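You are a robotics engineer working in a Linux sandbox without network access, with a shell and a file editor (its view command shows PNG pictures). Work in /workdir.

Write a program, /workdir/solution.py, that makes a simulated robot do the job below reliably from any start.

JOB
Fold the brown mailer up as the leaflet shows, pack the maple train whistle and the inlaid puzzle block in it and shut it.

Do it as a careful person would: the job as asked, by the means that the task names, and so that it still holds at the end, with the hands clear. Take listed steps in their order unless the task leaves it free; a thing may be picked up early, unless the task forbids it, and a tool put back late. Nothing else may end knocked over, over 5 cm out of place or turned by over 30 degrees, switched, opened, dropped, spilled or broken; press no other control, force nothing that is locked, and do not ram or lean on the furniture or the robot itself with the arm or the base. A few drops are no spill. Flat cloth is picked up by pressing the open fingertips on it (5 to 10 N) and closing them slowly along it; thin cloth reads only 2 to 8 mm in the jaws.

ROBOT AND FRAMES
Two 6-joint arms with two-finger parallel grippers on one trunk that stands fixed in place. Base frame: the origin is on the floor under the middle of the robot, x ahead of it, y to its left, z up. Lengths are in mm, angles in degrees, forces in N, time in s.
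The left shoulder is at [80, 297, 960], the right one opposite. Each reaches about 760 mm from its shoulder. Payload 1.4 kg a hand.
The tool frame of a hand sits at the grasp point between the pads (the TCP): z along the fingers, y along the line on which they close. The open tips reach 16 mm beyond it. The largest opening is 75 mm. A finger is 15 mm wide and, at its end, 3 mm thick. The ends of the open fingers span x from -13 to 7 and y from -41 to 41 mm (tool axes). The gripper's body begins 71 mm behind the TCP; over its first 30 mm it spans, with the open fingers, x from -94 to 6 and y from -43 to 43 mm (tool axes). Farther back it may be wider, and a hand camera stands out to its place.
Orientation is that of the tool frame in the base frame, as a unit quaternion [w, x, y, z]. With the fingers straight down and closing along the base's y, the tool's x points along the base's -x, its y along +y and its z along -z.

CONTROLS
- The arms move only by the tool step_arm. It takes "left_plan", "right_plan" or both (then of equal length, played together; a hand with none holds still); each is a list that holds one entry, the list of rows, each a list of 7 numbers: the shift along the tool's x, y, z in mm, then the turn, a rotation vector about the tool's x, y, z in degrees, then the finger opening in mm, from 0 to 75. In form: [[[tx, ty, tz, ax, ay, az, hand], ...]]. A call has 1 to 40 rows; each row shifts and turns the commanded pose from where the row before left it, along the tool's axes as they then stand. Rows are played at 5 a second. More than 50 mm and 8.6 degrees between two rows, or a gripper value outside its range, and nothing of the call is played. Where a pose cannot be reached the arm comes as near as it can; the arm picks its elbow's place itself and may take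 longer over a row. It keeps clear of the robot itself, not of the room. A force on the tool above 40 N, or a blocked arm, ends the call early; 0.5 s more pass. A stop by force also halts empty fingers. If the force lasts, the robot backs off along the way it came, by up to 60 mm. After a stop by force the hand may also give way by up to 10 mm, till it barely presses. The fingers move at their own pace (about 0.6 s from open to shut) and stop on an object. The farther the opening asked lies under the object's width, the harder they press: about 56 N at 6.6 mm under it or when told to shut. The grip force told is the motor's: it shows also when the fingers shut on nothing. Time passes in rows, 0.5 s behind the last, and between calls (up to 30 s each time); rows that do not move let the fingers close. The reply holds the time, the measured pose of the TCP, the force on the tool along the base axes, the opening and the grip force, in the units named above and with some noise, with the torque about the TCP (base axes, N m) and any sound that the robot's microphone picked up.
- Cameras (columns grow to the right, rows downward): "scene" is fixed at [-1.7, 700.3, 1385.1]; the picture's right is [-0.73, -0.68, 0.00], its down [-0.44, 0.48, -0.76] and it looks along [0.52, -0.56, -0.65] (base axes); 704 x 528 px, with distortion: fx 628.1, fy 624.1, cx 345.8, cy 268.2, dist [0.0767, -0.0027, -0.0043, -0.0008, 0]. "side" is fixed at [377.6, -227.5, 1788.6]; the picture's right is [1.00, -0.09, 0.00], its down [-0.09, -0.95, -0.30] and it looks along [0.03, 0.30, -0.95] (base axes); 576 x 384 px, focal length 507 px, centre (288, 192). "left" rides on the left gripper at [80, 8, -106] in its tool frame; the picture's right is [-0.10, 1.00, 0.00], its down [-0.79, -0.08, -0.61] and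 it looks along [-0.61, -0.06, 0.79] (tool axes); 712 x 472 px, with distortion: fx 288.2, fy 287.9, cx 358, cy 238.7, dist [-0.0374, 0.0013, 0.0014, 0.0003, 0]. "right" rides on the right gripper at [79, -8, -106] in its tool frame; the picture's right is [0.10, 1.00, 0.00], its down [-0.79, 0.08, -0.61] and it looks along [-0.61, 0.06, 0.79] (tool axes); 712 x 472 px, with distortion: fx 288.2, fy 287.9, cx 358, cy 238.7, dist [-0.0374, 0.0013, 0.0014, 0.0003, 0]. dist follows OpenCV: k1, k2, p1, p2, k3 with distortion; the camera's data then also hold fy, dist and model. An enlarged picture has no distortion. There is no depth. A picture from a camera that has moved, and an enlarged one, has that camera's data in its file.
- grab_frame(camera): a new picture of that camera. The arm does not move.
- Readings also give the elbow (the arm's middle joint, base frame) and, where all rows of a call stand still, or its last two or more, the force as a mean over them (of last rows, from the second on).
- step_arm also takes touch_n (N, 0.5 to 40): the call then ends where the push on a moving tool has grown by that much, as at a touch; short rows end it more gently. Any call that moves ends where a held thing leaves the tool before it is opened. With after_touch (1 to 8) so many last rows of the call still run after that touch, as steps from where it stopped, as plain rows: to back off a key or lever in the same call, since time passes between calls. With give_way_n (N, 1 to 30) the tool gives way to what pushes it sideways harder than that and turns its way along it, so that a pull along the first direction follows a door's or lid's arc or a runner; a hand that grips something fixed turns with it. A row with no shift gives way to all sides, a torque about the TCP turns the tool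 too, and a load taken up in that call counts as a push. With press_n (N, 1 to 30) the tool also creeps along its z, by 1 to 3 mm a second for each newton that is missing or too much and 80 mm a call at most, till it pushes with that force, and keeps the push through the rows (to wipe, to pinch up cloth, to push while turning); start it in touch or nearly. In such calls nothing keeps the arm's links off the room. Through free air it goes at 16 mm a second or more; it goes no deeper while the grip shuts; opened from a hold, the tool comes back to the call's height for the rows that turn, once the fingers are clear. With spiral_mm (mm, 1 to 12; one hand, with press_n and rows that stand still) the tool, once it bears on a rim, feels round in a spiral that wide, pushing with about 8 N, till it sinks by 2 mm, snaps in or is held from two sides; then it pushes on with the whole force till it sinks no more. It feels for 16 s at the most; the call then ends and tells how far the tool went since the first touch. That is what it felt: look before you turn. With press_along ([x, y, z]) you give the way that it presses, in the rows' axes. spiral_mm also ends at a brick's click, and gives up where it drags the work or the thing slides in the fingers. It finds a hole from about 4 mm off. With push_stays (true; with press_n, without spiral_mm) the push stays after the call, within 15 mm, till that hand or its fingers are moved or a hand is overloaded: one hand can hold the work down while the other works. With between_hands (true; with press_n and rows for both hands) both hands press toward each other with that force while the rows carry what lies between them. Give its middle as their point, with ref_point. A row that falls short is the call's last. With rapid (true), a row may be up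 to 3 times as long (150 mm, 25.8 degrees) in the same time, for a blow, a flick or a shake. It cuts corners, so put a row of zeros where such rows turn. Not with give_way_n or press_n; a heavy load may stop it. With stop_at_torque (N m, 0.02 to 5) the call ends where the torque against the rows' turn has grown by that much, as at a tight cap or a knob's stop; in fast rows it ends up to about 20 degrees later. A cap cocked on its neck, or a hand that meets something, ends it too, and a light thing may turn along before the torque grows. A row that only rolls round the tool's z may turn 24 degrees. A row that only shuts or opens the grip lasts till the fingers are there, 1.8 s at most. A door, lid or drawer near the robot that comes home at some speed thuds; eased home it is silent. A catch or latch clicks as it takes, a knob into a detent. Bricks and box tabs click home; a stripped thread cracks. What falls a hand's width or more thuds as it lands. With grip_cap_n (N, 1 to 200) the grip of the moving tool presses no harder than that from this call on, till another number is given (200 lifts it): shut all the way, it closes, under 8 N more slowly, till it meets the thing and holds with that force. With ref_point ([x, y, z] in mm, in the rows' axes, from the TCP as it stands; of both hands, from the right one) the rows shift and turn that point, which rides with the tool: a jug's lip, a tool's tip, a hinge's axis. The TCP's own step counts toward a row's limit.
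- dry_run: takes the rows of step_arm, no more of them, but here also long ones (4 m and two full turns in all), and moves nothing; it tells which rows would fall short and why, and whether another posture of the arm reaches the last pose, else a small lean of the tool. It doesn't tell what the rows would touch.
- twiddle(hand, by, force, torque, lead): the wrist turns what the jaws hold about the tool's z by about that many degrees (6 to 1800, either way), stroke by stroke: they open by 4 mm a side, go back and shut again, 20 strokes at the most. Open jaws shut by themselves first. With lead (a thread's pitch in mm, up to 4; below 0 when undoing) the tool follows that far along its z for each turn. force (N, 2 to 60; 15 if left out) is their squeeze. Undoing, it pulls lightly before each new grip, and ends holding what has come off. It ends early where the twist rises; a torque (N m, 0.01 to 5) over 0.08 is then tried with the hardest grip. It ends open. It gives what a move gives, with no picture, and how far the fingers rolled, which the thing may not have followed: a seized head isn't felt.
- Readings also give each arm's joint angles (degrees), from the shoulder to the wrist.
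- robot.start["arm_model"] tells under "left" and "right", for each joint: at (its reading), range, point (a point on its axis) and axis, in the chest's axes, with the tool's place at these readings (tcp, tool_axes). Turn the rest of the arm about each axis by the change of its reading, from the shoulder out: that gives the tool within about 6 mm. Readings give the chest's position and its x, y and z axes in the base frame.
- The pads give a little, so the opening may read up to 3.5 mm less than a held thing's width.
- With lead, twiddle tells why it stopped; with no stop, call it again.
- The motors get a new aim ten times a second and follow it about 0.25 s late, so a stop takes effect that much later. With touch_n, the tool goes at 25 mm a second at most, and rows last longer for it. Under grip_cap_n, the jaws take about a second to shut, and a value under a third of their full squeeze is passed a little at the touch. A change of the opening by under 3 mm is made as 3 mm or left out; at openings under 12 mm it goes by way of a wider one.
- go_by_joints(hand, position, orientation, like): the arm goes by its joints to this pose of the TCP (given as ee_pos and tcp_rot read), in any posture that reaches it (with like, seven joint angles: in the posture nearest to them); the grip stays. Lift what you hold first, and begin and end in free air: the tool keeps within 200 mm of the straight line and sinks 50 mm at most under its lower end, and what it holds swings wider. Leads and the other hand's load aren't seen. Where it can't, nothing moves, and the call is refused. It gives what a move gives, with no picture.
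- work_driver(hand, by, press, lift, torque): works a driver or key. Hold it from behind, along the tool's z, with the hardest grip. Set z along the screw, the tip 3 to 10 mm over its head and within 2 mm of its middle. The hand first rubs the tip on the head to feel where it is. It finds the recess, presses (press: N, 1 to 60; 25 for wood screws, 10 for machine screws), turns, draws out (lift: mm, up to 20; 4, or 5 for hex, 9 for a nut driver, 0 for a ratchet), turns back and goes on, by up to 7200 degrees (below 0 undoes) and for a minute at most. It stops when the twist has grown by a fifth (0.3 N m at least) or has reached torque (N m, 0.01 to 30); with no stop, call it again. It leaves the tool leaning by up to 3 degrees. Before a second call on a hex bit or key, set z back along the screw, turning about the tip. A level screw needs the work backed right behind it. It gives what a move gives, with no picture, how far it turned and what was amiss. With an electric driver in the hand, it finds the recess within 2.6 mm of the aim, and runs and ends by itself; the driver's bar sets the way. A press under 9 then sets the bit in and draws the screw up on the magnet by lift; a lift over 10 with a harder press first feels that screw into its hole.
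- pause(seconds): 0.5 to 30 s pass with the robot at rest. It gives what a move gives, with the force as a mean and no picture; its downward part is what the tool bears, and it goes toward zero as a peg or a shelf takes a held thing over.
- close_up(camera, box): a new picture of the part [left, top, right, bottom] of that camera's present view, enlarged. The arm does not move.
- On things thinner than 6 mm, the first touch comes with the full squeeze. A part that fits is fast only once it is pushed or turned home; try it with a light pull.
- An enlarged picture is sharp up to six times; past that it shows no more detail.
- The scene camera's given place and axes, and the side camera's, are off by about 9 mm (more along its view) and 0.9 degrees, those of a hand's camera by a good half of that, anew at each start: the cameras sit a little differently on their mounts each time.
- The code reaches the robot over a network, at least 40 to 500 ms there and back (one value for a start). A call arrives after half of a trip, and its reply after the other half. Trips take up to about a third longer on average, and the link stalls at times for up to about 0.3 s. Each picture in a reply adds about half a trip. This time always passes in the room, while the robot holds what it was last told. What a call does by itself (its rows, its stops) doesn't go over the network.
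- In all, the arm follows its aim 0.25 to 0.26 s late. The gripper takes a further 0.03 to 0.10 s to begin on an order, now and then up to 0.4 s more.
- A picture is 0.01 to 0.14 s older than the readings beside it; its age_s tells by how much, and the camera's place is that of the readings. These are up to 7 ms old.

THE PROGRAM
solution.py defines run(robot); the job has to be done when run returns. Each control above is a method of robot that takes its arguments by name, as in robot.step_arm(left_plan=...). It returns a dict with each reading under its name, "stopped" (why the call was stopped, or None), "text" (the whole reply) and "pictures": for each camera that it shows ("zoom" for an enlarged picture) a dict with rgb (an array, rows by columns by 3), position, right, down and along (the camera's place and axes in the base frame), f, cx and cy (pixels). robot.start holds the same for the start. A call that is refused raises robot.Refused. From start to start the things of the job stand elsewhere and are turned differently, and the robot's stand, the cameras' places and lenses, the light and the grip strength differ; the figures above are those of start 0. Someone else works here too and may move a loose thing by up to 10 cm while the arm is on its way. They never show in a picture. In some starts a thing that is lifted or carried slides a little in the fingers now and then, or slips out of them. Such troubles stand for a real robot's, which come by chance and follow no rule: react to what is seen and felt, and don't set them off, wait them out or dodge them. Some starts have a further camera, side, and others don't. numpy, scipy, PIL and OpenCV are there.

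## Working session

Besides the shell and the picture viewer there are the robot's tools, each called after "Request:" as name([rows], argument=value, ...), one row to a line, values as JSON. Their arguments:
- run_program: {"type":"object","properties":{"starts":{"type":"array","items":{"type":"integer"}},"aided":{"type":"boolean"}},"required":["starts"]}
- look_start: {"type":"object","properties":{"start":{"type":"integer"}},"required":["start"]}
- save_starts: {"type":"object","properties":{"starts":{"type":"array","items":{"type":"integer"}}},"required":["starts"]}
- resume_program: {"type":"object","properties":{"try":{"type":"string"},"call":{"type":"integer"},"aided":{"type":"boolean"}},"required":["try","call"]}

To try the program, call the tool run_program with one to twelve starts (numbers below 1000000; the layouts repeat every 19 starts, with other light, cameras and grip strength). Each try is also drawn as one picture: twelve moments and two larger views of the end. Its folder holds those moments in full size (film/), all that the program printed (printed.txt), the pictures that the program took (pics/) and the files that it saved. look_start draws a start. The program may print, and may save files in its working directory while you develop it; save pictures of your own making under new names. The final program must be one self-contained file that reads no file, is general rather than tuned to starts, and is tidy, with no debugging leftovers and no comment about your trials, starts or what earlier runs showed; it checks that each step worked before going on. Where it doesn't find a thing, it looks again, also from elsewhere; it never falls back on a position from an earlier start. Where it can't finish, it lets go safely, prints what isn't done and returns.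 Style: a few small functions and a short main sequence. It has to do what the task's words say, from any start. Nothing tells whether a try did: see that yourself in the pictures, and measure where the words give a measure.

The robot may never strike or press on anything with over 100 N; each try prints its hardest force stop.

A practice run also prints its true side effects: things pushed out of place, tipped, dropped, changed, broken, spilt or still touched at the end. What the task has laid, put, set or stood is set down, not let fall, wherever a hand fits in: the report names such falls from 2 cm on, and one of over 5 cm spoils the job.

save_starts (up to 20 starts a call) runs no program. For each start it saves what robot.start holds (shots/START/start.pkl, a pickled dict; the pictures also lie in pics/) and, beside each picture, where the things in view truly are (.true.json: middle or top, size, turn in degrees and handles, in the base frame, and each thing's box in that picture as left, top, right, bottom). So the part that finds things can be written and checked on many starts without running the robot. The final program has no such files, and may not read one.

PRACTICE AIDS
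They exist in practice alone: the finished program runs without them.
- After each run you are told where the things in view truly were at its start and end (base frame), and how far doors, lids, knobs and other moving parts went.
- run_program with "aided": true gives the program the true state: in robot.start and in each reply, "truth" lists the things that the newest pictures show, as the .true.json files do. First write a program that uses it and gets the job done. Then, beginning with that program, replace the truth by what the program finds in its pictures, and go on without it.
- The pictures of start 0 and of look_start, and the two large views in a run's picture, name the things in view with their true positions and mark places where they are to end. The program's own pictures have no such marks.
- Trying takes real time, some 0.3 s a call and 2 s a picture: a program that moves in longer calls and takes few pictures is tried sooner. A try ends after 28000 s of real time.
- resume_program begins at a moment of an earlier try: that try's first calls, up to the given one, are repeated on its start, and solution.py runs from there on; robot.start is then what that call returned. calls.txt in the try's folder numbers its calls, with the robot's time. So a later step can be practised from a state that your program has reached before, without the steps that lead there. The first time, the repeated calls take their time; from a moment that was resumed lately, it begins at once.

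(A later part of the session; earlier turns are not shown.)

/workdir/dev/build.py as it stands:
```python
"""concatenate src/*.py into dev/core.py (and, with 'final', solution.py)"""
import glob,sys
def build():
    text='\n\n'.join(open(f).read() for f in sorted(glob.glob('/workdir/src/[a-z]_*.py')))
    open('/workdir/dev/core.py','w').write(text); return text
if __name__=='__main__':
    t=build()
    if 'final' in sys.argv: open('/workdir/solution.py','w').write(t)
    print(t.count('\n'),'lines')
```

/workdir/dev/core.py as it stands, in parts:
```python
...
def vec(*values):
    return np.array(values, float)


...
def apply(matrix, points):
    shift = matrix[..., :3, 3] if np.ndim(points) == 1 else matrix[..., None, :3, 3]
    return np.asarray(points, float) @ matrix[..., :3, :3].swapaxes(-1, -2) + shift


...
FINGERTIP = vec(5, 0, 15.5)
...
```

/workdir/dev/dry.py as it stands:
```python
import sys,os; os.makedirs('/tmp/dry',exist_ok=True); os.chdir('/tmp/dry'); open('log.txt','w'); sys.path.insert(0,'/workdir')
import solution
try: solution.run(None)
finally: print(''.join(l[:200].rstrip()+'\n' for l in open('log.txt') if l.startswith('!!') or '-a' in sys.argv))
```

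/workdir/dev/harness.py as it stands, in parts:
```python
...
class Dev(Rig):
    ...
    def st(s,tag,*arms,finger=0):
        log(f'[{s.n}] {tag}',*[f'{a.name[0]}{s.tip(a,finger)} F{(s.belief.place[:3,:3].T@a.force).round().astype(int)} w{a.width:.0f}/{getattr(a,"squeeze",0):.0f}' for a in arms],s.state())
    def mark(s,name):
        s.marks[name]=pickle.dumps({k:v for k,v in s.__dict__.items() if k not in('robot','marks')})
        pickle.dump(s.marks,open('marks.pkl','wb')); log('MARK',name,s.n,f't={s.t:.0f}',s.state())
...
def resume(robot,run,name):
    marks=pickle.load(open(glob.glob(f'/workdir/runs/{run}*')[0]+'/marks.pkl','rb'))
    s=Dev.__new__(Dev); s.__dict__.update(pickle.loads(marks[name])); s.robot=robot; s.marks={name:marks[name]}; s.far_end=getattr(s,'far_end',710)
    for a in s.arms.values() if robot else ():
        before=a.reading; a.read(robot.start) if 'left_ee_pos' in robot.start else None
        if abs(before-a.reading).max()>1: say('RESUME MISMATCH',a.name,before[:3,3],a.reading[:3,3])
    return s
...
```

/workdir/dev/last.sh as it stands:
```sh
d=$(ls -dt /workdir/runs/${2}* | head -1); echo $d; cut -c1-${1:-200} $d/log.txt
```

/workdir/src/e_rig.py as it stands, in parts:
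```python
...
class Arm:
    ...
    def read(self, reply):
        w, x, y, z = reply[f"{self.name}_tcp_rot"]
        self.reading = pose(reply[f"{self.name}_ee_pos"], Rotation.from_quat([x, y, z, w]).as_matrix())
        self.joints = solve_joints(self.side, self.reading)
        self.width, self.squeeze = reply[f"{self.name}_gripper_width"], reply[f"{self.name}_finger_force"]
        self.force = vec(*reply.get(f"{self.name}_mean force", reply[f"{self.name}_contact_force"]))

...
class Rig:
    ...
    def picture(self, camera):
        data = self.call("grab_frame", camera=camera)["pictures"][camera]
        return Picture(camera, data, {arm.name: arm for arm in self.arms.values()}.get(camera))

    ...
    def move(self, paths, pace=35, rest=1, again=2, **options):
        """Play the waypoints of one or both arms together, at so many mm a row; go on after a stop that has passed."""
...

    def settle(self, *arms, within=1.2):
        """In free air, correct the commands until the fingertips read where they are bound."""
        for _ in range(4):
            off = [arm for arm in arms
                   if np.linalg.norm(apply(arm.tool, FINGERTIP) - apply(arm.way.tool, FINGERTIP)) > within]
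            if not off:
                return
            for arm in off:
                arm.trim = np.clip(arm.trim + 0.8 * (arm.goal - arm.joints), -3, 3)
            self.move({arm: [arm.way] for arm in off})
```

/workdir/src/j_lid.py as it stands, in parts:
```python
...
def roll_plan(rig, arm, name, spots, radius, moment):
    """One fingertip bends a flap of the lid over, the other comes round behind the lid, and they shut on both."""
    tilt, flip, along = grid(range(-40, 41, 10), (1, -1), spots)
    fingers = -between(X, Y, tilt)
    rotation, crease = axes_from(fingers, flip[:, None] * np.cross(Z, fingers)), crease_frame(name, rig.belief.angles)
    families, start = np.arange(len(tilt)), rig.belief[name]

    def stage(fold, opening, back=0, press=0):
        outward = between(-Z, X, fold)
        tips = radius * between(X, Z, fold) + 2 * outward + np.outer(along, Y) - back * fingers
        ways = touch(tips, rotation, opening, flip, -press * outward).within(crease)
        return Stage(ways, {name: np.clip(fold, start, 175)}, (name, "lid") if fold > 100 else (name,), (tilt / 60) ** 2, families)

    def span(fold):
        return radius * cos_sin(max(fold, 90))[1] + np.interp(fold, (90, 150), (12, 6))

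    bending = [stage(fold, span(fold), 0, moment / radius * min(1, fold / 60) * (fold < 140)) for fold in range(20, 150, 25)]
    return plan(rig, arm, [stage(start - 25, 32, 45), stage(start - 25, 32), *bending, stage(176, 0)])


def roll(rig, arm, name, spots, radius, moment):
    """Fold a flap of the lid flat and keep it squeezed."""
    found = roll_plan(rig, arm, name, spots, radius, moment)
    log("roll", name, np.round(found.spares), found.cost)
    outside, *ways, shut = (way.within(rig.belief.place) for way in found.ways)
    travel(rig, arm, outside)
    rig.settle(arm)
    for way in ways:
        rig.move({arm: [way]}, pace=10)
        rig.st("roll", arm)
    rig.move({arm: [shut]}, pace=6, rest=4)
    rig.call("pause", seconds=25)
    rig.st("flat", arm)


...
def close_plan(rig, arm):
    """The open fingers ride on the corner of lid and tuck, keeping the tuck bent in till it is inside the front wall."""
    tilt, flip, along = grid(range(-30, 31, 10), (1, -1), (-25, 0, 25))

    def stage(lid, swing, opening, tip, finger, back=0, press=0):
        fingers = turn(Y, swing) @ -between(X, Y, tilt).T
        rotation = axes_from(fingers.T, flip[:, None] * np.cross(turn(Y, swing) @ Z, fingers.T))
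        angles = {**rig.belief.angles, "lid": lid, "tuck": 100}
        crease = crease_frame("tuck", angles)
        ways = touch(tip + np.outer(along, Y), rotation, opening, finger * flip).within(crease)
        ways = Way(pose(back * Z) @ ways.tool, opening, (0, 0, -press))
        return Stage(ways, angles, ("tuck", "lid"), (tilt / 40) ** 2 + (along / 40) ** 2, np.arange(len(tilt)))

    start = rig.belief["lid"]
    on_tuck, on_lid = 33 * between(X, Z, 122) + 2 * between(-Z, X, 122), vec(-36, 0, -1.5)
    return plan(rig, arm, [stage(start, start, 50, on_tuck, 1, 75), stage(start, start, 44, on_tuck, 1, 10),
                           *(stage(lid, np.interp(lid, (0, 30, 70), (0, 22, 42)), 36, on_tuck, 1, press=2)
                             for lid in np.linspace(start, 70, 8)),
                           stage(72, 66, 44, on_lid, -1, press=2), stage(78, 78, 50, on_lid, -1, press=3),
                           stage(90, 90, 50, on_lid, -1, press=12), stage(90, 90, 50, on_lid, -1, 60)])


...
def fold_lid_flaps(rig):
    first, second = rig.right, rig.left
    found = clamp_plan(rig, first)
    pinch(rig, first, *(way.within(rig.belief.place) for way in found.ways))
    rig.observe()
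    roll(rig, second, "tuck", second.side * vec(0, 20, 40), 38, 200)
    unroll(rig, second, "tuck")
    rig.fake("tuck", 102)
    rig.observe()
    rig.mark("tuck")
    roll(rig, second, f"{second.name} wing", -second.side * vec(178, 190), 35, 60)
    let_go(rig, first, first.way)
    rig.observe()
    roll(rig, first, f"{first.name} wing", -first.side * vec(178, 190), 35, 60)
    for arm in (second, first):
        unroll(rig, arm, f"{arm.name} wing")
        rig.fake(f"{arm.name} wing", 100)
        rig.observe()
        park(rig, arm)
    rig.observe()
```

```bash
cd /workdir; sh dev/last.sh 140 | grep -v come
```

```text
/workdir/runs/055_start9
[322] around r[ 62.6 -68.7 107. ] F[-2 -2  2] w32/0  | [383. 134.   1.] z741 t0
[323] shut r[ 64.4 -67.6 108. ] F[-2 -1  1] w2/53  | [385. 134.   1.] z742 t1
[323] t=1026 observe  | [385. 134.   1.] z742 t1
roll tuck [-2. 10. 13. 17. 18.  9. 28. 27. 27.] 4.037649082233756
[326] roll l[ 97.2  -1.2 209.8] F[4 0 1] w32/0  | [385. 135.   1.] z742 t1
[327] roll l[ 80.4   1.6 210.8] F[ 5 -1  0] w50/0 tuck=7 | [378. 138.   3.] z743 t0
[328] roll l[ 69.6   1.9 208.7] F[6 1 5] w50/0 tuck=12 | [375. 137.   4.] z742 t0
[329] roll l[ 67.7   1.7 198.2] F[5 0 7] w50/0 tuck=17 | [374. 136.   5.] z741 t0
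[330] roll l[ 72.1   0.6 185.2] F[3 2 5] w50/0 tuck=22 | [374. 136.   5.] z742 t0
[331] roll l[ 77.9   0.3 165.8] F[2 1 5] w42/0 tuck=26 | [374. 136.   5.] z741 t0
[332] roll l[ 75.5  -0.3 160.1] F[2 0 4] w28/0 tuck=22 | [374. 137.   4.] z741 t0
[334] flat l[ 74.1  -0.5 148.3] F[1 0 3] w0/38 tuck=20 | [373. 137.   4.] z741 t0
[335] unrolled l[ 56.4  30.7 201.4] F[ 2 -1 -1] w65/0 tuck=18 | [351. 143.   8.] z744 t1
[335] t=1076 observe tuck=18 | [351. 143.   8.] z744 t1
MARK tuck 335 t=1076 tuck=18 | [351. 143.   8.] z744 t1
roll left wing [ 9. 22. 23. 26. 17.  9. 23. 21. 18.] 2.3723091478804537
[342] roll l[ 93.8 117.7 122.1] F[ 2  2 -1] w32/0 tuck=9 | [377. 137.   3.] z742 t1
[343] roll l[ 73.1 119.5 122.3] F[ 2  1 -1] w47/0 tuck=9 | [377. 137.   3.] z742 t1
[344] roll l[ 62.9 113.9 122.5] F[ 1  2 -2] w47/0 tuck=9 LW=10 | [375. 137.   4.] z742 t0
[345] roll l[ 57.4 103.3 123.8] F[ 3  3 -1] w47/1 tuck=9 LW=10 | [370. 136.   5.] z742 t1
[346] roll l[ 56.9  88.3 124.8] F[ 4  4 -1] w47/1 tuck=9 LW=6 | [367. 135.   5.] z743 t1
[347] roll l[ 59.4  74.9 125.8] F[ 5  4 -2] w39/2 tuck=9 LW=5 | [365. 135.   6.] z743 t1
[348] roll l[ 62.9  65.1 125.4] F[ 4  3 -2] w27/1 tuck=9 LW=3 | [362. 134.   6.] z743 t1
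[350] flat l[ 66.8  61.  127.1] F[5 6 0] w2/53 tuck=9 LW=3 | [362. 129.   8.] z743 t1
[352] away r[  82.2 -131.5  119.1] F[2 1 0] w32/0 tuck=9 | [363. 119.  10.] z743 t1
[352] t=1134 observe tuck=9 | [363. 119.  10.] z743 t1
roll right wing [ 3.  5.  5.  6.  7.  9. 10.  4. -1.] 3.135379383038402
[356] roll r[  93.4 -116.   121.1] F[ 4  0 -1] w32/0 tuck=9 | [361. 118.  10.] z743 t1
[357] roll r[  73.5 -118.3  119.5] F[3 0 0] w47/0 tuck=9 RW=4 | [357. 119.   8.] z743 t1
[358] roll r[  63.9 -113.4  119.7] F[ 5 -2 -1] w47/0 tuck=9 LW=3 RW=8 | [353. 121.   6.] z743 t1
[359] roll r[  59.3 -102.5  120.4] F[ 4 -2 -1] w47/0 tuck=9 LW=5 RW=9 | [350. 122.   4.] z743 t1
[360] roll r[ 59.4 -91.3 121.1] F[ 4 -3  0] w47/0 tuck=9 LW=6 RW=10 | [348. 123.   3.] z743 t1
[361] roll r[ 60.7 -75.1 122.9] F[ 0 -3  1] w39/0 tuck=9 LW=6 RW=10 | [348. 123.   3.] z743 t1
[362] roll r[ 59.8 -64.8 121.6] F[-2 -2  3] w27/0 tuck=9 LW=5 RW=12 | [349. 122.   4.] z743 t1
[364] flat r[ 62.  -55.2 121.1] F[-1 -2  1] w0/41 tuck=9 LW=4 RW=10 | [349. 121.   5.] z742 t1
[365] unrolled l[ 30.9 137.9 158.1] F[-1 -2  0] w65/0 tuck=9 | [346. 120.   2.] z741 t0
[365] t=1181 observe tuck=9 | [346. 120.   2.] z741 t0
[367] unrolled r[  69.  -116.9  128.2] F[ 1  1 -1] w65/0 tuck=9 | [322. 119.  -9.] z741 t0
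[367] t=1191 observe tuck=9 | [322. 119.  -9.] z741 t0
[369] t=1200 observe tuck=9 | [322. 119.  -9.] z741 t0
MARK flaps 370 t=1200 tuck=9 | [322. 119.  -9.] z741 t0
close [ 1. 16. 19. 24. 25. 21. 19. 18. 17. 11. 17. 17.  9. 31.] 2.0455643598810633
[373] close l[ 49.6  -1.1 172.8] F[0 0 1] w44/0 tuck=9 | [322. 119.  -9.] z741 t0
[374] close l[ 44.3  -0.9 157.9] F[ 3 -1  0] w36/0 tuck=9 | [322. 119.  -9.] z741 t0
[375] close l[ 29.1  -3.  151.9] F[ 3 -1  1] w36/0 tuck=9 | [314. 120. -10.] z741 t0
[376] close l[ 18.5  -3.1 148.2] F[ 3 -1  3] w36/0 lid=5 tuck=9 | [309. 121. -10.] z741 t0
[377] close l[ 11.5  -3.5 144.9] F[ 2 -1  6] w36/0 lid=9 tuck=10 | [309. 121.  -9.] z741 t0
[378] close l[  6.   -4.  141.5] F[ 1  1 11] w36/1 lid=13 tuck=13 | [309. 120.  -9.] z741 t0
[379] close l[  2.6  -5.2 138.3] F[-2  2 15] w36/1 lid=16 tuck=17 | [307. 120.  -8.] z742 t0
[380] close l[  0.5  -6.2 121.3] F[-1  2 11] w36/2 lid=54 tuck=6 LW=-5 RW=-6 | [312. 118.  -8.] z763 t22
[381] close l[  0.4  -7.5 109.5] F[-4  2 17] w36/3 lid=69 tuck=6 LW=-14 RW=-14 | [314. 116.  -7.] z770 t30
[382] close l[  6.6  -7.1 114.6] F[-1  1 12] w42/0 lid=69 tuck=-9 LW=-12 RW=-13 | [317. 116.  -7.] z775 t35
[383] close l[  6.1  -7.4 112.2] F[-2  3 19] w49/0 F=88 B=85 lid=73 tuck=-17 | [317. 116.  -7.] z774 t34
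[384] close l[-32.7  -4.6  69. ] F[-2 -1 16] w51/5 F=89 B=85 lid=87 tuck=-74 LW=-18 RW=-18 | [316. 118.  -7.] z741 t0
[385] close l[-46.   -0.6 123.2] F[ 0 -1 -1] w50/0 lid=47 tuck=-37 LW=-5 RW=-5 | [300. 123. -10.] z741 t0
[388] t=1266 observe lid=47 tuck=-37 LW=-5 RW=-5 | [300. 123. -10.] z741 t0
MARK closed 389 t=1266 lid=47 tuck=-37 LW=-5 RW=-5 | [300. 123. -10.] z741 t0
```

```bash
cd /workdir; python3 - <<'E'
s=open('src/e_rig.py').read()
a=s.index('    def settle(')
s=s[:a]+'''    def settle(self, *arms, within=1.2, most=3):
        """Correct the commands, by so many degrees at most, until the fingertips read where they are bound."""
        for _ in range(4):
            off = [arm for arm in arms
                   if np.linalg.norm(apply(arm.tool, FINGERTIP) - apply(arm.way.tool, FINGERTIP)) > within]
            if not off:
                return
            for arm in off:
                arm.trim = np.clip(arm.trim + 0.8 * (arm.goal - arm.joints), -most, most)
            self.move({arm: [arm.way] for arm in off})

    def steer(self, arm, ways, holder):
        """Take a hand through waypoints against a load, and keep the other from yielding to it."""
        trims = arm.trim, holder.trim
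        holder.trim, holder.goal = holder.trim + holder.goal - holder.joints, holder.joints
        for way in ways:
            self.move({arm: [way]}, pace=10)
            self.settle(arm, holder, within=2.5, most=vec(4, 4, 4, 12, 12, 12))
            self.st("steer", arm, holder)
        arm.trim, holder.trim = trims
'''
open('src/e_rig.py','w').write(s)
s=open('src/j_lid.py').read()
s=s.replace('''    bending = [stage(fold, span(fold), 0, moment / radius * min(1, fold / 60) * (fold < 140)) for fold in range(20, 150, 25)]
''','''    bending = [stage(fold, span(fold), 0, moment / radius * (fold < 120)) for fold in range(10, 150, 17)]
''')
s=s.replace('''    for way in ways:
        rig.move({arm: [way]}, pace=10)
        rig.st("roll", arm)
    rig.move({arm: [shut]}, pace=6, rest=4)''','''    holder = rig.arms[-arm.side]
    rig.steer(arm, ways, holder)
    rig.move({arm: [shut], holder: [holder.way]}, pace=6, rest=4)''')
s=s.replace('second.side * vec(0, 20, 40), 38, 200','vec(-20, 0, 20), 42, 200')
s=s.replace('''stage(lid, np.interp(lid, (0, 30, 70), (0, 22, 42)), 36, on_tuck, 1, press=2)''','''stage(lid, np.interp(lid, (0, 30, 70), (0, 22, 42)), 30, on_tuck, 1, press=np.interp(lid, (20, 50), (5, 2)))''')
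s=s.replace('''    for way in ways:
        rig.move({arm: [way]}, pace=8, rest=2)
        rig.st("close", arm)''','''    for i, way in enumerate(ways):
        rig.move({arm: [replace(way, opening=0) if 1 < i < 9 else way]}, pace=8, rest=2, grip_cap_n=8)
        rig.st("close", arm)''')
open('src/j_lid.py','w').write(s)
E
cd dev; python3 build.py; cd ..; cat > solution.py <<'E'
import sys; sys.path.insert(0,'/workdir/dev')
from plan import *
def run(robot):
    rig=resume(robot,'052','open'); L,R=rig.left,rig.right
    fold_lid_flaps(rig); rig.picture('scene'); rig.mark('flaps')
E
python3 dev/dry.py -a | grep -v '^\['
```

```text
1295 lines
roll tuck [-3.  9. 10. 13. 16. 20. 14.  9. 28. 30. 25. 17.] 5.842538892509095
MARK tuck 335 t=1007 tuck=102 | [383. 134.   1.] z741 t0
roll left wing [ 4. 15. 16. 18. 20. 22. 13.  9. 26. 20. 14. 11.] 5.754917156808174
roll right wing [-1.  9.  9.  9. 11. 12. 13.  9. 14.  6.  3. -1.] 3.8313520718833867
MARK flaps 368 t=1007 tuck=102 LW=100 RW=100 | [383. 134.   1.] z741 t0
```

Request:
resume_program(try="052_start9", call=315, aided=true)

```text
start 9: the program ran to its end; ended at 1280 s after 127 calls; force stops 0; side effects: none; picture: runs/056_start9/film.png
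truly, at the start (base frame, mm): brown mailer middle [409.0, 166.0, 741.0], turned -82.0 degrees; maple train whistle middle [441.0, -247.0, 752.0], turned -82.0 degrees; brown mailer inside top [413.0, 167.0, 743.0], turned -82.0 degrees; inlaid puzzle block middle [528.0, -239.0, 752.0], turned -89.0 degrees; brown mailer front wall middle [322.0, 154.0, 741.0], turned to 0.0 degrees (shut 90.0, open 0.0); brown mailer right front ear middle [340.0, 34.0, 741.0], turned to -0.0 degrees (shut 90.0, open 0.0); brown mailer left front ear middle [305.0, 274.0, 741.0], turned to -0.0 degrees (shut 90.0, open 0.0); brown mailer right outer wall middle [427.0, 40.0, 741.0], turned to -0.0 degrees (shut 90.0, open 0.0); brown mailer right wall top middle [432.0, 7.0, 741.0], turned to 0.0 degrees (shut 90.0, open 0.0); brown mailer left outer wall middle [390.0, 293.0, 741.0], turned to -0.0 degrees (shut 90.0, open 0.0); brown mailer back wall middle [497.0, 179.0, 741.0], turned to -0.0 degrees (shut 90.0, open 0.0); brown mailer right inner wall middle [437.0, -25.0, 741.0], turned to 0.0 degrees (shut 90.0, open 0.0); brown mailer left wall top middle [386.0, 326.0, 741.0], turned to 0.0 degrees (shut 90.0, open 0.0); brown mailer right back ear middle [513.0, 59.0, 741.0], turned to 0.0 degrees (shut 90.0, open 0.0); brown mailer left inner wall middle [381.0, 357.0, 741.0], turned to 0.0 degrees (shut 90.0, open 0.0); brown mailer left back ear middle [478.0, 299.0, 741.0], turned to 0.0 degrees (shut 90.0, open 0.0)
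truly, at the end (base frame, mm): brown mailer middle [382.0, 140.0, 741.0], turned -87.0 degrees; maple train whistle middle [441.0, -247.0, 752.0], turned -82.0 degrees; brown mailer inside top [386.0, 141.0, 743.0], turned -87.0 degrees; inlaid puzzle block middle [528.0, -239.0, 752.0], turned -89.0 degrees; brown mailer left lid wing middle [427.0, 250.0, 859.0], turned to 21.7 degrees (shut 90.0, open 0.0); brown mailer left wall top middle [377.0, 236.0, 801.0], turned to 89.9 degrees (shut 90.0, open 0.0); brown mailer left front ear middle [344.0, 234.0, 770.0], turned to 89.5 degrees (shut 90.0, open 0.0); brown mailer left outer wall middle [376.0, 239.0, 771.0], turned to 89.5 degrees (shut 90.0, open 0.0); brown mailer left inner wall middle [377.0, 232.0, 772.0], turned to 89.5 degrees (shut 90.0, open 0.0); brown mailer tuck flap middle [416.0, 142.0, 910.0], turned to 100.3 degrees (shut 90.0, open 0.0); brown mailer front wall middle [323.0, 137.0, 771.0], turned to 89.8 degrees (shut 90.0, open 0.0); brown mailer lid middle [441.0, 144.0, 858.0], turned to 0.1 degrees (shut 90.0, open 0.0); brown mailer back wall middle [441.0, 144.0, 771.0], turned to 89.7 degrees (shut 90.0, open 0.0); order tray middle [486.0, -243.0, 746.0], turned -85.0 degrees
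truly, parts that move: brown mailer front wall turns from 90 (shut) to 0 (open) degrees: 0 at the start, 0 to 89.8 on the way, 89.8 at the end; brown mailer right front ear turns from 90 (shut) to 0 (open) degrees: -0 at the start, -0 to -0 on the way, -0 at the end; brown mailer left front ear turns from 90 (shut) to 0 (open) degrees: -0 at the start, -0 to 89.5 on the way, 89.5 at the end; brown mailer right outer wall turns from 90 (shut) to 0 (open) degrees: -0 at the start, -0 to 89.5 on the way, 89.5 at the end; brown mailer right wall top turns from 90 (shut) to 0 (open) degrees: 0 at the start, 0 to 85.8 on the way, 85.7 at the end; brown mailer left outer wall turns from 90 (shut) to 0 (open) degrees: -0 at the start, -0 to 89.5 on the way, 89.5 at the end; brown mailer back wall turns from 90 (shut) to 0 (open) degrees: -0 at the start, -0 to 89.7 on the way, 89.7 at the end; brown mailer right inner wall turns from 90 (shut) to 0 (open) degrees: 0 at the start, 0 to 93.6 on the way, 93.6 at the end
```

```bash
cd /workdir; sh dev/last.sh 160 | grep -v come
```

```text
/workdir/runs/056_start9
[322] around r[ 60.5 -68.7 104.6] F[-3 -2  1] w32/0  | [383. 134.   1.] z741 t0
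[323] shut r[ 62.8 -67.7 106.1] F[-2 -1  1] w2/53  | [383. 134.   2.] z742 t1
[323] t=1026 observe  | [383. 134.   2.] z742 t1
roll tuck [-2.  9. 11. 14. 17. 20. 14.  9. 29. 31. 25. 17.] 5.287824142811336
[326] steer l[100.4 -21.  212.3] F[3 0 0] w32/0 r[ 61.8 -68.5 106.1] F[-1 -1  1] w2/52  | [383. 134.   2.] z742 t1
[330] steer l[ 83.9 -19.1 215.9] F[-3  2 -4] w54/0 r[ 60.7 -67.1 107. ] F[-3 -1  1] w2/53 tuck=7 | [379. 138.   3.] z744 t1
[335] steer l[ 75.2 -19.2 214.6] F[ 3  1 -1] w54/0 r[ 58.3 -67.4 105.1] F[-6 -1  0] w2/53 tuck=12 | [375. 136.   4.] z743 t1
[340] steer l[ 59.1 -19.5 205.8] F[4 1 4] w54/0 r[ 59.4 -67.8 105.2] F[-6 -1 -1] w2/53 tuck=40 | [375. 136.   4.] z743 t1
[345] steer l[ 50.4 -22.  198.7] F[2 0 1] w54/0 r[ 64.3 -69.6 104.8] F[-3  0  0] w2/53 tuck=66 | [380. 136.   2.] z744 t2
[350] steer l[ 48.8 -20.9 188.5] F[ 2 -1  4] w54/0 r[ 65.2 -70.2 105.7] F[ 1  0 -1] w2/53 tuck=78 | [383. 135.   2.] z744 t3
[355] steer l[ 47.5 -21.  176.1] F[1 1 4] w54/0 r[ 63.4 -68.8 105.8] F[-1  0  0] w2/54 tuck=94 | [383. 135.   1.] z744 t2
[360] steer l[ 49.6 -20.3 160.3] F[-1 -1  1] w48/0 r[ 63.5 -68.8 105.8] F[0 1 0] w2/53 tuck=117 | [384. 135.   1.] z744 t2
[365] steer l[ 45.7 -19.9 148.9] F[0 0 3] w40/0 r[ 63.4 -68.8 105.8] F[ 1  0 -1] w2/53 tuck=128 | [384. 135.   1.] z744 t2
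[370] steer l[ 51.2 -19.6 140. ] F[-1  0  1] w31/0 r[ 63.  -69.1 106.1] F[ 0  1 -1] w2/53 tuck=146 | [384. 135.   1.] z742 t1
[372] flat l[ 56.2 -19.3 139.5] F[-2  1  3] w11/52 tuck=166 | [384. 135.   2.] z743 t1
[373] unrolled l[ 37.4  14.7 194.4] F[ 1 -2 -2] w65/0 tuck=100 | [383. 135.   2.] z742 t0
[373] t=1117 observe tuck=100 | [383. 135.   2.] z742 t0
MARK tuck 373 t=1117 tuck=100 | [383. 135.   2.] z742 t0
roll left wing [ 5. 17. 18. 19. 21. 22. 13.  9. 27. 21. 14. 11.] 5.6428179762296296
[379] steer l[ 92.6 117.7 120.9] F[3 1 0] w32/0 r[ 63.2 -69.1 106.4] F[-2  0  0] w2/53 tuck=100 | [384. 135.   2.] z742 t0
[382] steer l[ 81.1 122.  120.5] F[ 0  0 -1] w47/0 r[ 61.1 -68.  106.5] F[-1  0  1] w2/53 tuck=100 LW=7 | [378. 136.   3.] z743 t1
[387] steer l[ 73.2 120.6 120.6] F[ 3  0 -1] w47/0 r[ 60.9 -68.4 105.7] F[-2  0  1] w2/53 tuck=100 LW=12 | [377. 136.   4.] z742 t0
[392] steer l[ 64.  115.6 121. ] F[ 3  2 -1] w47/0 r[ 60.  -69.4 105.4] F[-2 -2  1] w2/53 tuck=100 LW=20 | [374. 134.   5.] z742 t0
[394] steer l[ 54.7 107.1 121.1] F[ 3  3 -1] w47/0 r[ 61.5 -69.7 105.1] F[-4 -2  1] w2/53 tuck=100 LW=50 | [376. 134.   4.] z743 t1
[399] steer l[ 52.2  96.4 122.9] F[0 0 1] w47/0 r[ 63.9 -69.3 106.6] F[1 0 0] w2/53 tuck=100 LW=37 | [387. 134.   2.] z742 t0
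[401] steer l[ 50.7  86.5 119.8] F[ 2  2 -1] w47/0 r[ 63.7 -69.2 106.6] F[1 0 0] w2/53 tuck=100 LW=37 | [387. 134.   2.] z742 t0
[402] steer l[ 51.8  76.8 120. ] F[ 2  1 -2] w41/0 r[ 63.7 -69.2 106.5] F[1 0 0] w2/53 tuck=100 LW=37 | [387. 134.   2.] z742 t0
[404] steer l[ 52.3  67.9 121.6] F[ 2  1 -1] w35/0 r[ 63.7 -69.3 106.5] F[ 2  0 -1] w2/53 tuck=100 LW=35 | [387. 134.   2.] z742 t0
[405] steer l[ 53.   60.1 120.9] F[ 2  1 -1] w26/0 r[ 63.5 -69.4 106.5] F[1 1 1] w2/53 tuck=100 LW=30 | [386. 134.   2.] z742 t0
[407] flat l[ 58.7  57.8 122.6] F[-1  2  0] w2/53 tuck=100 | [384. 132.   3.] z744 t0
[409] away r[  67.1 -113.7  118.3] F[3 1 0] w32/0 tuck=100 | [383. 129.   2.] z742 t1
[409] t=1196 observe tuck=100 | [383. 129.   2.] z742 t1
roll right wing [-1.  7.  7.  8.  9. 10. 11.  9. 14.  6.  4. -1.] 3.81323663509285
[413] steer r[  94.1 -118.6  131.6] F[-2 -1  1] w32/0 l[ 57.9  59.6 122.7] F[0 1 1] w2/53 tuck=100 | [383. 128.   2.] z743 t1
[416] steer r[  78.8 -121.6  131.5] F[ 4  2 -3] w47/0 l[ 56.1  59.  123.3] F[-2 -1  0] w2/53 tuck=100 LW=3 RW=7 | [380. 127.   1.] z743 t0
[421] steer r[  72.1 -121.2  133. ] F[ 2 -3 -1] w47/0 l[ 55.8  59.5 123.5] F[-4  1  1] w2/53 tuck=100 LW=3 RW=14 | [377. 127.   1.] z745 t0
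[422] steer r[  63.9 -115.4  132.6] F[ 5 -3 -2] w47/0 l[ 55.7  59.  123.2] F[-3  3  1] w2/53 tuck=100 LW=3 RW=32 | [377. 128.   1.] z744 t0
[423] steer r[  55.9 -105.   133.4] F[ 3 -2 -3] w47/0 l[ 57.1  60.2 123.3] F[-4  2  0] w2/52 tuck=100 LW=3 RW=59 | [379. 128.   1.] z744 t0
[424] steer r[ 52.8 -96.4 133.5] F[ 3 -1 -3] w47/0 l[ 57.6  60.3 123.1] F[-2  2 -1] w2/53 tuck=100 LW=3 RW=78 | [380. 128.   1.] z744 t0
[425] steer r[ 49.7 -85.5 134.6] F[-2 -4  1] w47/0 l[ 60.   60.8 122.6] F[-2  1  0] w2/53 tuck=100 LW=3 RW=97 | [384. 128.   2.] z743 t0
[430] steer r[ 47.6 -75.2 133.3] F[-2  0  2] w41/0 l[ 60.1  60.8 122.5] F[ 0  1 -1] w2/53 tuck=100 RW=111 | [386. 130.   3.] z743 t1
[434] steer r[ 50.7 -67.9 130.2] F[-2 -3  1] w35/0 l[ 59.1  60.7 122.5] F[0 2 0] w2/53 tuck=100 RW=125 | [385. 130.   2.] z743 t1
[435] steer r[ 52.6 -59.7 130.2] F[ 1 -2  0] w27/0 l[ 58.6  60.9 122.4] F[1 1 0] w2/53 tuck=100 RW=142 | [384. 130.   2.] z743 t1
[437] flat r[ 57.4 -57.3 130.6] F[-2 -4  1] w6/53 tuck=100 LW=3 RW=172 | [382. 133.   2.] z743 t1
[438] unrolled l[ 34.5 111.4 170.2] F[0 0 0] w65/0 tuck=100 LW=22 RW=172 | [378. 136.   1.] z743 t1
[438] t=1262 observe tuck=100 LW=22 RW=172 | [378. 136.   1.] z743 t1
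[440] unrolled r[  40.8 -130.   129.8] F[ 1  1 -2] w65/0 tuck=100 LW=22 RW=104 | [382. 140.   3.] z741 t0
[440] t=1271 observe tuck=100 LW=22 RW=104 | [382. 140.   3.] z741 t0
[441] t=1280 observe tuck=100 LW=22 RW=104 | [382. 140.   3.] z741 t0
MARK flaps 442 t=1280 tuck=100 LW=22 RW=104 | [382. 140.   3.] z741 t0
```

```bash
cd /workdir; ls; wc -l src/*.py
```

```text
dev
my
pics
runs
shots
solution.py
src
start0
   87 src/a_geometry.py
   74 src/b_arm.py
  104 src/c_mailer.py
  197 src/d_vision.py
  156 src/e_rig.py
  202 src/f_moves.py
  181 src/g_walls.py
  167 src/h_sides.py
  111 src/j_lid.py
 1279 total
```

```bash
cd /workdir; cat src/a_geometry.py src/b_arm.py src/c_mailer.py
```

```text
"""Fold a roll-end mailer (FEFCO 0427), pack a whistle and a puzzle block in it and shut it.

Lengths are in mm, angles in degrees, forces in N; a pose is a 4 x 4 matrix. The mailer's own frame
lies on the table under the middle of its floor, x toward the lid and y to the left.
"""
import re
from contextlib import contextmanager
from dataclasses import dataclass, replace
from functools import cache

import cv2
import numpy as np
from scipy.ndimage import gaussian_filter1d, map_coordinates
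from scipy.spatial.distance import cdist
from scipy.spatial.transform import Rotation

X, Y, Z = np.eye(3)
TABLE = 740.0


class Unfinished(Exception):
    """A step that could not be made to work."""


# ---------------------------------------------------------------- geometry

def vec(*values):
    return np.array(values, float)


def unit(v):
    return v / np.linalg.norm(v, axis=-1, keepdims=True)


def dot(a, b):
    return (a * b).sum(-1)


def turn(axis, angle):
    return Rotation.from_rotvec(np.multiply.outer(angle, axis), degrees=True).as_matrix()


def pose(position=(0, 0, 0), rotation=np.eye(3)):
    matrix = np.zeros(np.broadcast_shapes(np.shape(position)[:-1], rotation.shape[:-2]) + (4, 4))
    matrix[..., :3, :3], matrix[..., :3, 3], matrix[..., 3, 3] = rotation, position, 1
    return matrix


def inverse(matrix):
    return pose(-matrix[:3, :3].T @ matrix[:3, 3], matrix[:3, :3].T)


def apply(matrix, points):
    shift = matrix[..., :3, 3] if np.ndim(points) == 1 else matrix[..., None, :3, 3]
    return np.asarray(points, float) @ matrix[..., :3, :3].swapaxes(-1, -2) + shift


def from_twist(twist):
    return pose(twist[:3], turn(twist[3:], 1))


def to_twist(matrix):
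    return np.r_[matrix[:3, 3], Rotation.from_matrix(matrix[:3, :3]).as_rotvec(degrees=True)]


def axes_from(z, x):
    y = unit(np.cross(z, x))
    return np.stack([np.cross(y, unit(z)), y, unit(z)], -1)


def aim(heading, pitch, roll=0):
    """Tool axes with the fingers toward a heading, pitched below level; unrolled, they close sideways."""
    return turn(Z, heading) @ turn(Y, pitch - 90) @ np.diag([-1.0, 1, -1]) @ turn(Z, roll)


def cos_sin(angle):
    return np.cos(np.radians(angle)), np.sin(np.radians(angle))


def between(a, b, angle):
    """The direction at an angle from one direction toward another, square to it."""
    cos, sin = cos_sin(np.expand_dims(angle, -1))
    return cos * a + sin * b


def wrapped(angle, period=360):
    return (angle + period / 2) % period - period / 2
# ---------------------------------------------------------------- arm kinematics

LEFT, RIGHT = 1, -1
HAND = {LEFT: "left", RIGHT: "right"}
UPPER_ARM, FOREARM, ELBOW_BEND, WRIST_LINK = 264.0, 252.2, 13.77, 74.0
WRIST = vec(-44, 0, -166.3)                      # the wrist's centre in the tool frame
JOINT_LOW, JOINT_HIGH = vec(-147, -87, 30, -87, 3, -117), vec(172, 117, 174, 87, 177, 117)
STIFFNESS = vec(80, 80, 80, 12, 12, 12)          # N m / rad
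FRICTION_LAG = vec(0.17, 0.58, 0.2, 0.15, 0.3, 0.3)
DROOP = vec(0, -0.6, 0, 0, 0, 0)                 # what the commands must make up for the arm's weight
SAG = vec(0, 0.14, 0, 0.3, 0.7, 0.5) / 100       # hidden bend for each mm of the gripper's lever
FINGERTIP = vec(5, 0, 15.5)


def shoulder(side):
    return vec(60, 300 * side, 960)


def linkage(side, joints):
    """A point on each joint's axis, these axes, and the tool's pose, for one set of angles or many."""
    swing, upper, elbow, pitch, yaw, roll = np.moveaxis(joints, -1, 0)
    forward, hand = between(X, Y, -side * swing), upper + elbow + pitch
    across = np.cross(Z, forward)
    root = shoulder(side) + 20 * forward
    middle = root + UPPER_ARM * between(Z, forward, upper)
    bend = middle + FOREARM * between(Z, forward, upper + elbow - ELBOW_BEND)
    wrist = bend + WRIST_LINK * between(Z, forward, hand)
    fingers = between(between(Z, forward, hand), across, side * (yaw - 90))
    tool = axes_from(fingers, between(Z, forward, hand + 90)) @ turn(Z, -side * roll)
    points = np.broadcast_arrays(shoulder(side), root, middle, bend, wrist, wrist)
    axes = np.broadcast_arrays(-side * Z, across, across, across, side * between(Z, forward, hand - 90), -side * fingers)
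    return np.stack(points, -2), np.stack(axes, -2), pose(wrist - tool @ WRIST, tool)


def solve_joints(side, tool):
    """Joint angles for a tool pose; out of reach, the elbow's angle comes out below its limit."""
    wrist = apply(tool, WRIST) - shoulder(side)
    heading = np.degrees(np.arctan2(wrist[..., 1], wrist[..., 0]))
    forward, thumb, fingers = between(X, Y, heading), tool[..., :3, 0], tool[..., :3, 2]
    hand = (np.degrees(np.arctan2(dot(fingers, forward), fingers[..., 2])) + 45) % 360 - 45
    rise, run = cos_sin(hand)
    out, up = dot(wrist, forward) - 20 - WRIST_LINK * run, wrist[..., 2] - WRIST_LINK * rise
    stretch = (out ** 2 + up ** 2 - UPPER_ARM ** 2 - FOREARM ** 2) / (2 * UPPER_ARM * FOREARM)
    elbow = np.arccos(np.clip(stretch, -1, 1))
    upper = np.degrees(np.arctan2(out, up) - np.arctan2(FOREARM * np.sin(elbow), UPPER_ARM + FOREARM * np.cos(elbow)))
    elbow = np.degrees(elbow) + ELBOW_BEND
    yaw = np.degrees(np.arcsin(np.clip(dot(fingers, np.cross(Z, forward)), -1, 1)))
    unrolled = between(Z, forward, hand + 90)
    roll = np.degrees(np.arctan2(dot(np.cross(unrolled, thumb), fingers), dot(unrolled, thumb)))
    return np.stack([-side * heading, upper, elbow, hand - upper - elbow, 90 + side * yaw, -side * roll], -1)


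def joint_torques(side, joints, force, point):
    """Torques (N mm) with which the joints exert a force at a point given in the tool frame."""
    points, axes, tool = linkage(side, joints)
    return np.cross(axes, apply(tool, point)[..., None, :] - points) @ force


def sag(side, joints):
    return SAG * joint_torques(side, joints, -Z, (-40, 0, -100))


def true_pose(side, joints, errors):
    """Where the tool is at these readings; errors are six joint offsets and a shift."""
    return pose(errors[6:9]) @ linkage(side, joints + errors[:6] + sag(side, joints))[2]


def readings_for(side, tool, errors):
    joints = solve_joints(side, pose(-errors[6:9]) @ tool) - errors[:6]
    return joints - sag(side, joints)


def joint_margin(joints):
    return np.minimum(joints - JOINT_LOW, JOINT_HIGH - joints).min(-1)
# ---------------------------------------------------------------- the mailer's shape

BOARD = 3.0


@dataclass
class Panel:
    parent: str
    hinge: np.ndarray      # a point on the crease, in the flat blank
    axis: np.ndarray
    corners: np.ndarray    # convex outline in the flat blank, counter-clockwise


def make_panels():
    def panel(parent, hinge, axis, corners):
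        hull = cv2.convexHull(np.float32(corners))[:, 0]
        return Panel(parent, vec(*hinge, BOARD / 2), axis, hull.astype(float))

    def mirrored(corners, sx, sy):
        return [(sx * x, sy * y) for x, y in corners]

    def wide(corners):
        return corners + mirrored(corners, 1, -1)

    def long(corners, side):
        return mirrored(corners, 1, side) + mirrored(corners, -1, side)

    ear = [(62, 95), (116, 95), (114, 125.5), (100, 150.3), (66, 150.3), (62, 147)]
    wing = [(121.5, 88), (227, 88), (209.5, 137.5), (170.5, 137.5), (154, 129.5), (141, 121), (132, 113),
            (126, 105), (122.3, 96)]
    panels = {
        "floor": panel("", (0, 0), X, wide([(59, 98.2), (-59, 98.2)])),
        "front": panel("floor", (-59, 0), Y, wide([(-59, 95.7), (-118.3, 95.7)])),
        "back": panel("floor", (59, 0), -Y, wide([(59, 95.7), (118.5, 95.7)])),
        "lid": panel("back", (118.3, 0), -Y, wide([(118.5, 88), (233.7, 88)])),
        "tuck": panel("lid", (233.7, 0), -Y, wide([(233.7, 82.7), (264, 82.7), (276, 80), (284, 71), (286.5, 60)])),
    }
    for side, name in HAND.items():
        for part, parent, crease, corners in (
                ("outer", "floor", 98.2, long([(60.6, 98.2), (60.6, 157.5)], side)),
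                ("rim", f"{name} outer", 157.3, long([(56.6, 157.5), (56.6, 164)], side)),
                ("inner", f"{name} rim", 164, long([(56.3, 164), (53.6, 222)], side)),
                ("front ear", "front", 95, mirrored(ear, -1, side)),
                ("back ear", "back", 95, mirrored(ear, 1, side)),
                ("wing", "lid", 87.7, mirrored(wing, 1, side))):
            panels[f"{name} {part}"] = panel(parent, (0, side * crease), side * X, corners)
    return panels


PANELS = make_panels()
HINGES = list(PANELS)[1:]


def panel_pose(name, angles):
    """The pose that takes a panel from the flat blank to where it is when the creases are at these angles."""
    if name == "floor":
        return np.eye(4)
    panel = PANELS[name]
    fold = turn(panel.axis, angles[name])
    return panel_pose(panel.parent, angles) @ pose(panel.hinge - fold @ panel.hinge, fold)


def panel_poses(place, angles):
    return {name: place @ panel_pose(name, angles) for name in PANELS}


def carried_by(name):
    """The hinges between a panel and the floor."""
    return [] if name == "floor" else [name] + carried_by(PANELS[name].parent)


def edge_normals(corners):
    edges = np.roll(corners, -1, 0) - corners
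    return unit(np.column_stack([edges[:, 1], -edges[:, 0]]))


NORMALS = {name: edge_normals(panel.corners) for name, panel in PANELS.items()}


def outside_by(name, points):
    """How far points of the flat blank's plane lie outside a panel (below zero: inside)."""
    return (points[..., :2] @ NORMALS[name].T - (PANELS[name].corners * NORMALS[name]).sum(1)).max(-1)


def outline_samples(spacing=4.0):
    """Points along all panels' borders: (panel, point, outward normal, the crease it lies on or '')."""
    samples = []
    for name, panel in PANELS.items():
        for start, end, normal in zip(panel.corners, np.roll(panel.corners, -1, 0), NORMALS[name]):
            count = max(1, int(np.linalg.norm(end - start) / spacing))
            for point in start + np.outer((np.arange(count) + 0.5) / count, end - start):
                joined = [other for other in PANELS if outside_by(other, point + normal) < 0.3 and other != name]
                crease = max(joined + [name], key=list(PANELS).index) if joined else ""
                if name.endswith("inner") and abs(point[1]) > 221 and 19 < abs(point[0]) < 43:
                    point = point + 3 * normal
                if not (name == "front" and point[0] < -118 and abs(point[1]) < 12):
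                    samples.append((name, (*point, 0), (*normal, 0), crease))
    for x in np.r_[-41:-20:spacing, 21:42:spacing]:
        for y, inward in ((89.7, 1), (94.6, -1), (-89.7, -1), (-94.6, 1)):
            samples.append(("floor", (x, y, 0), (0, inward, 0), ""))
    return [np.array(column) for column in zip(*samples)]


SAMPLE_PANEL, SAMPLE_POINT, SAMPLE_NORMAL, SAMPLE_CREASE = outline_samples()
```

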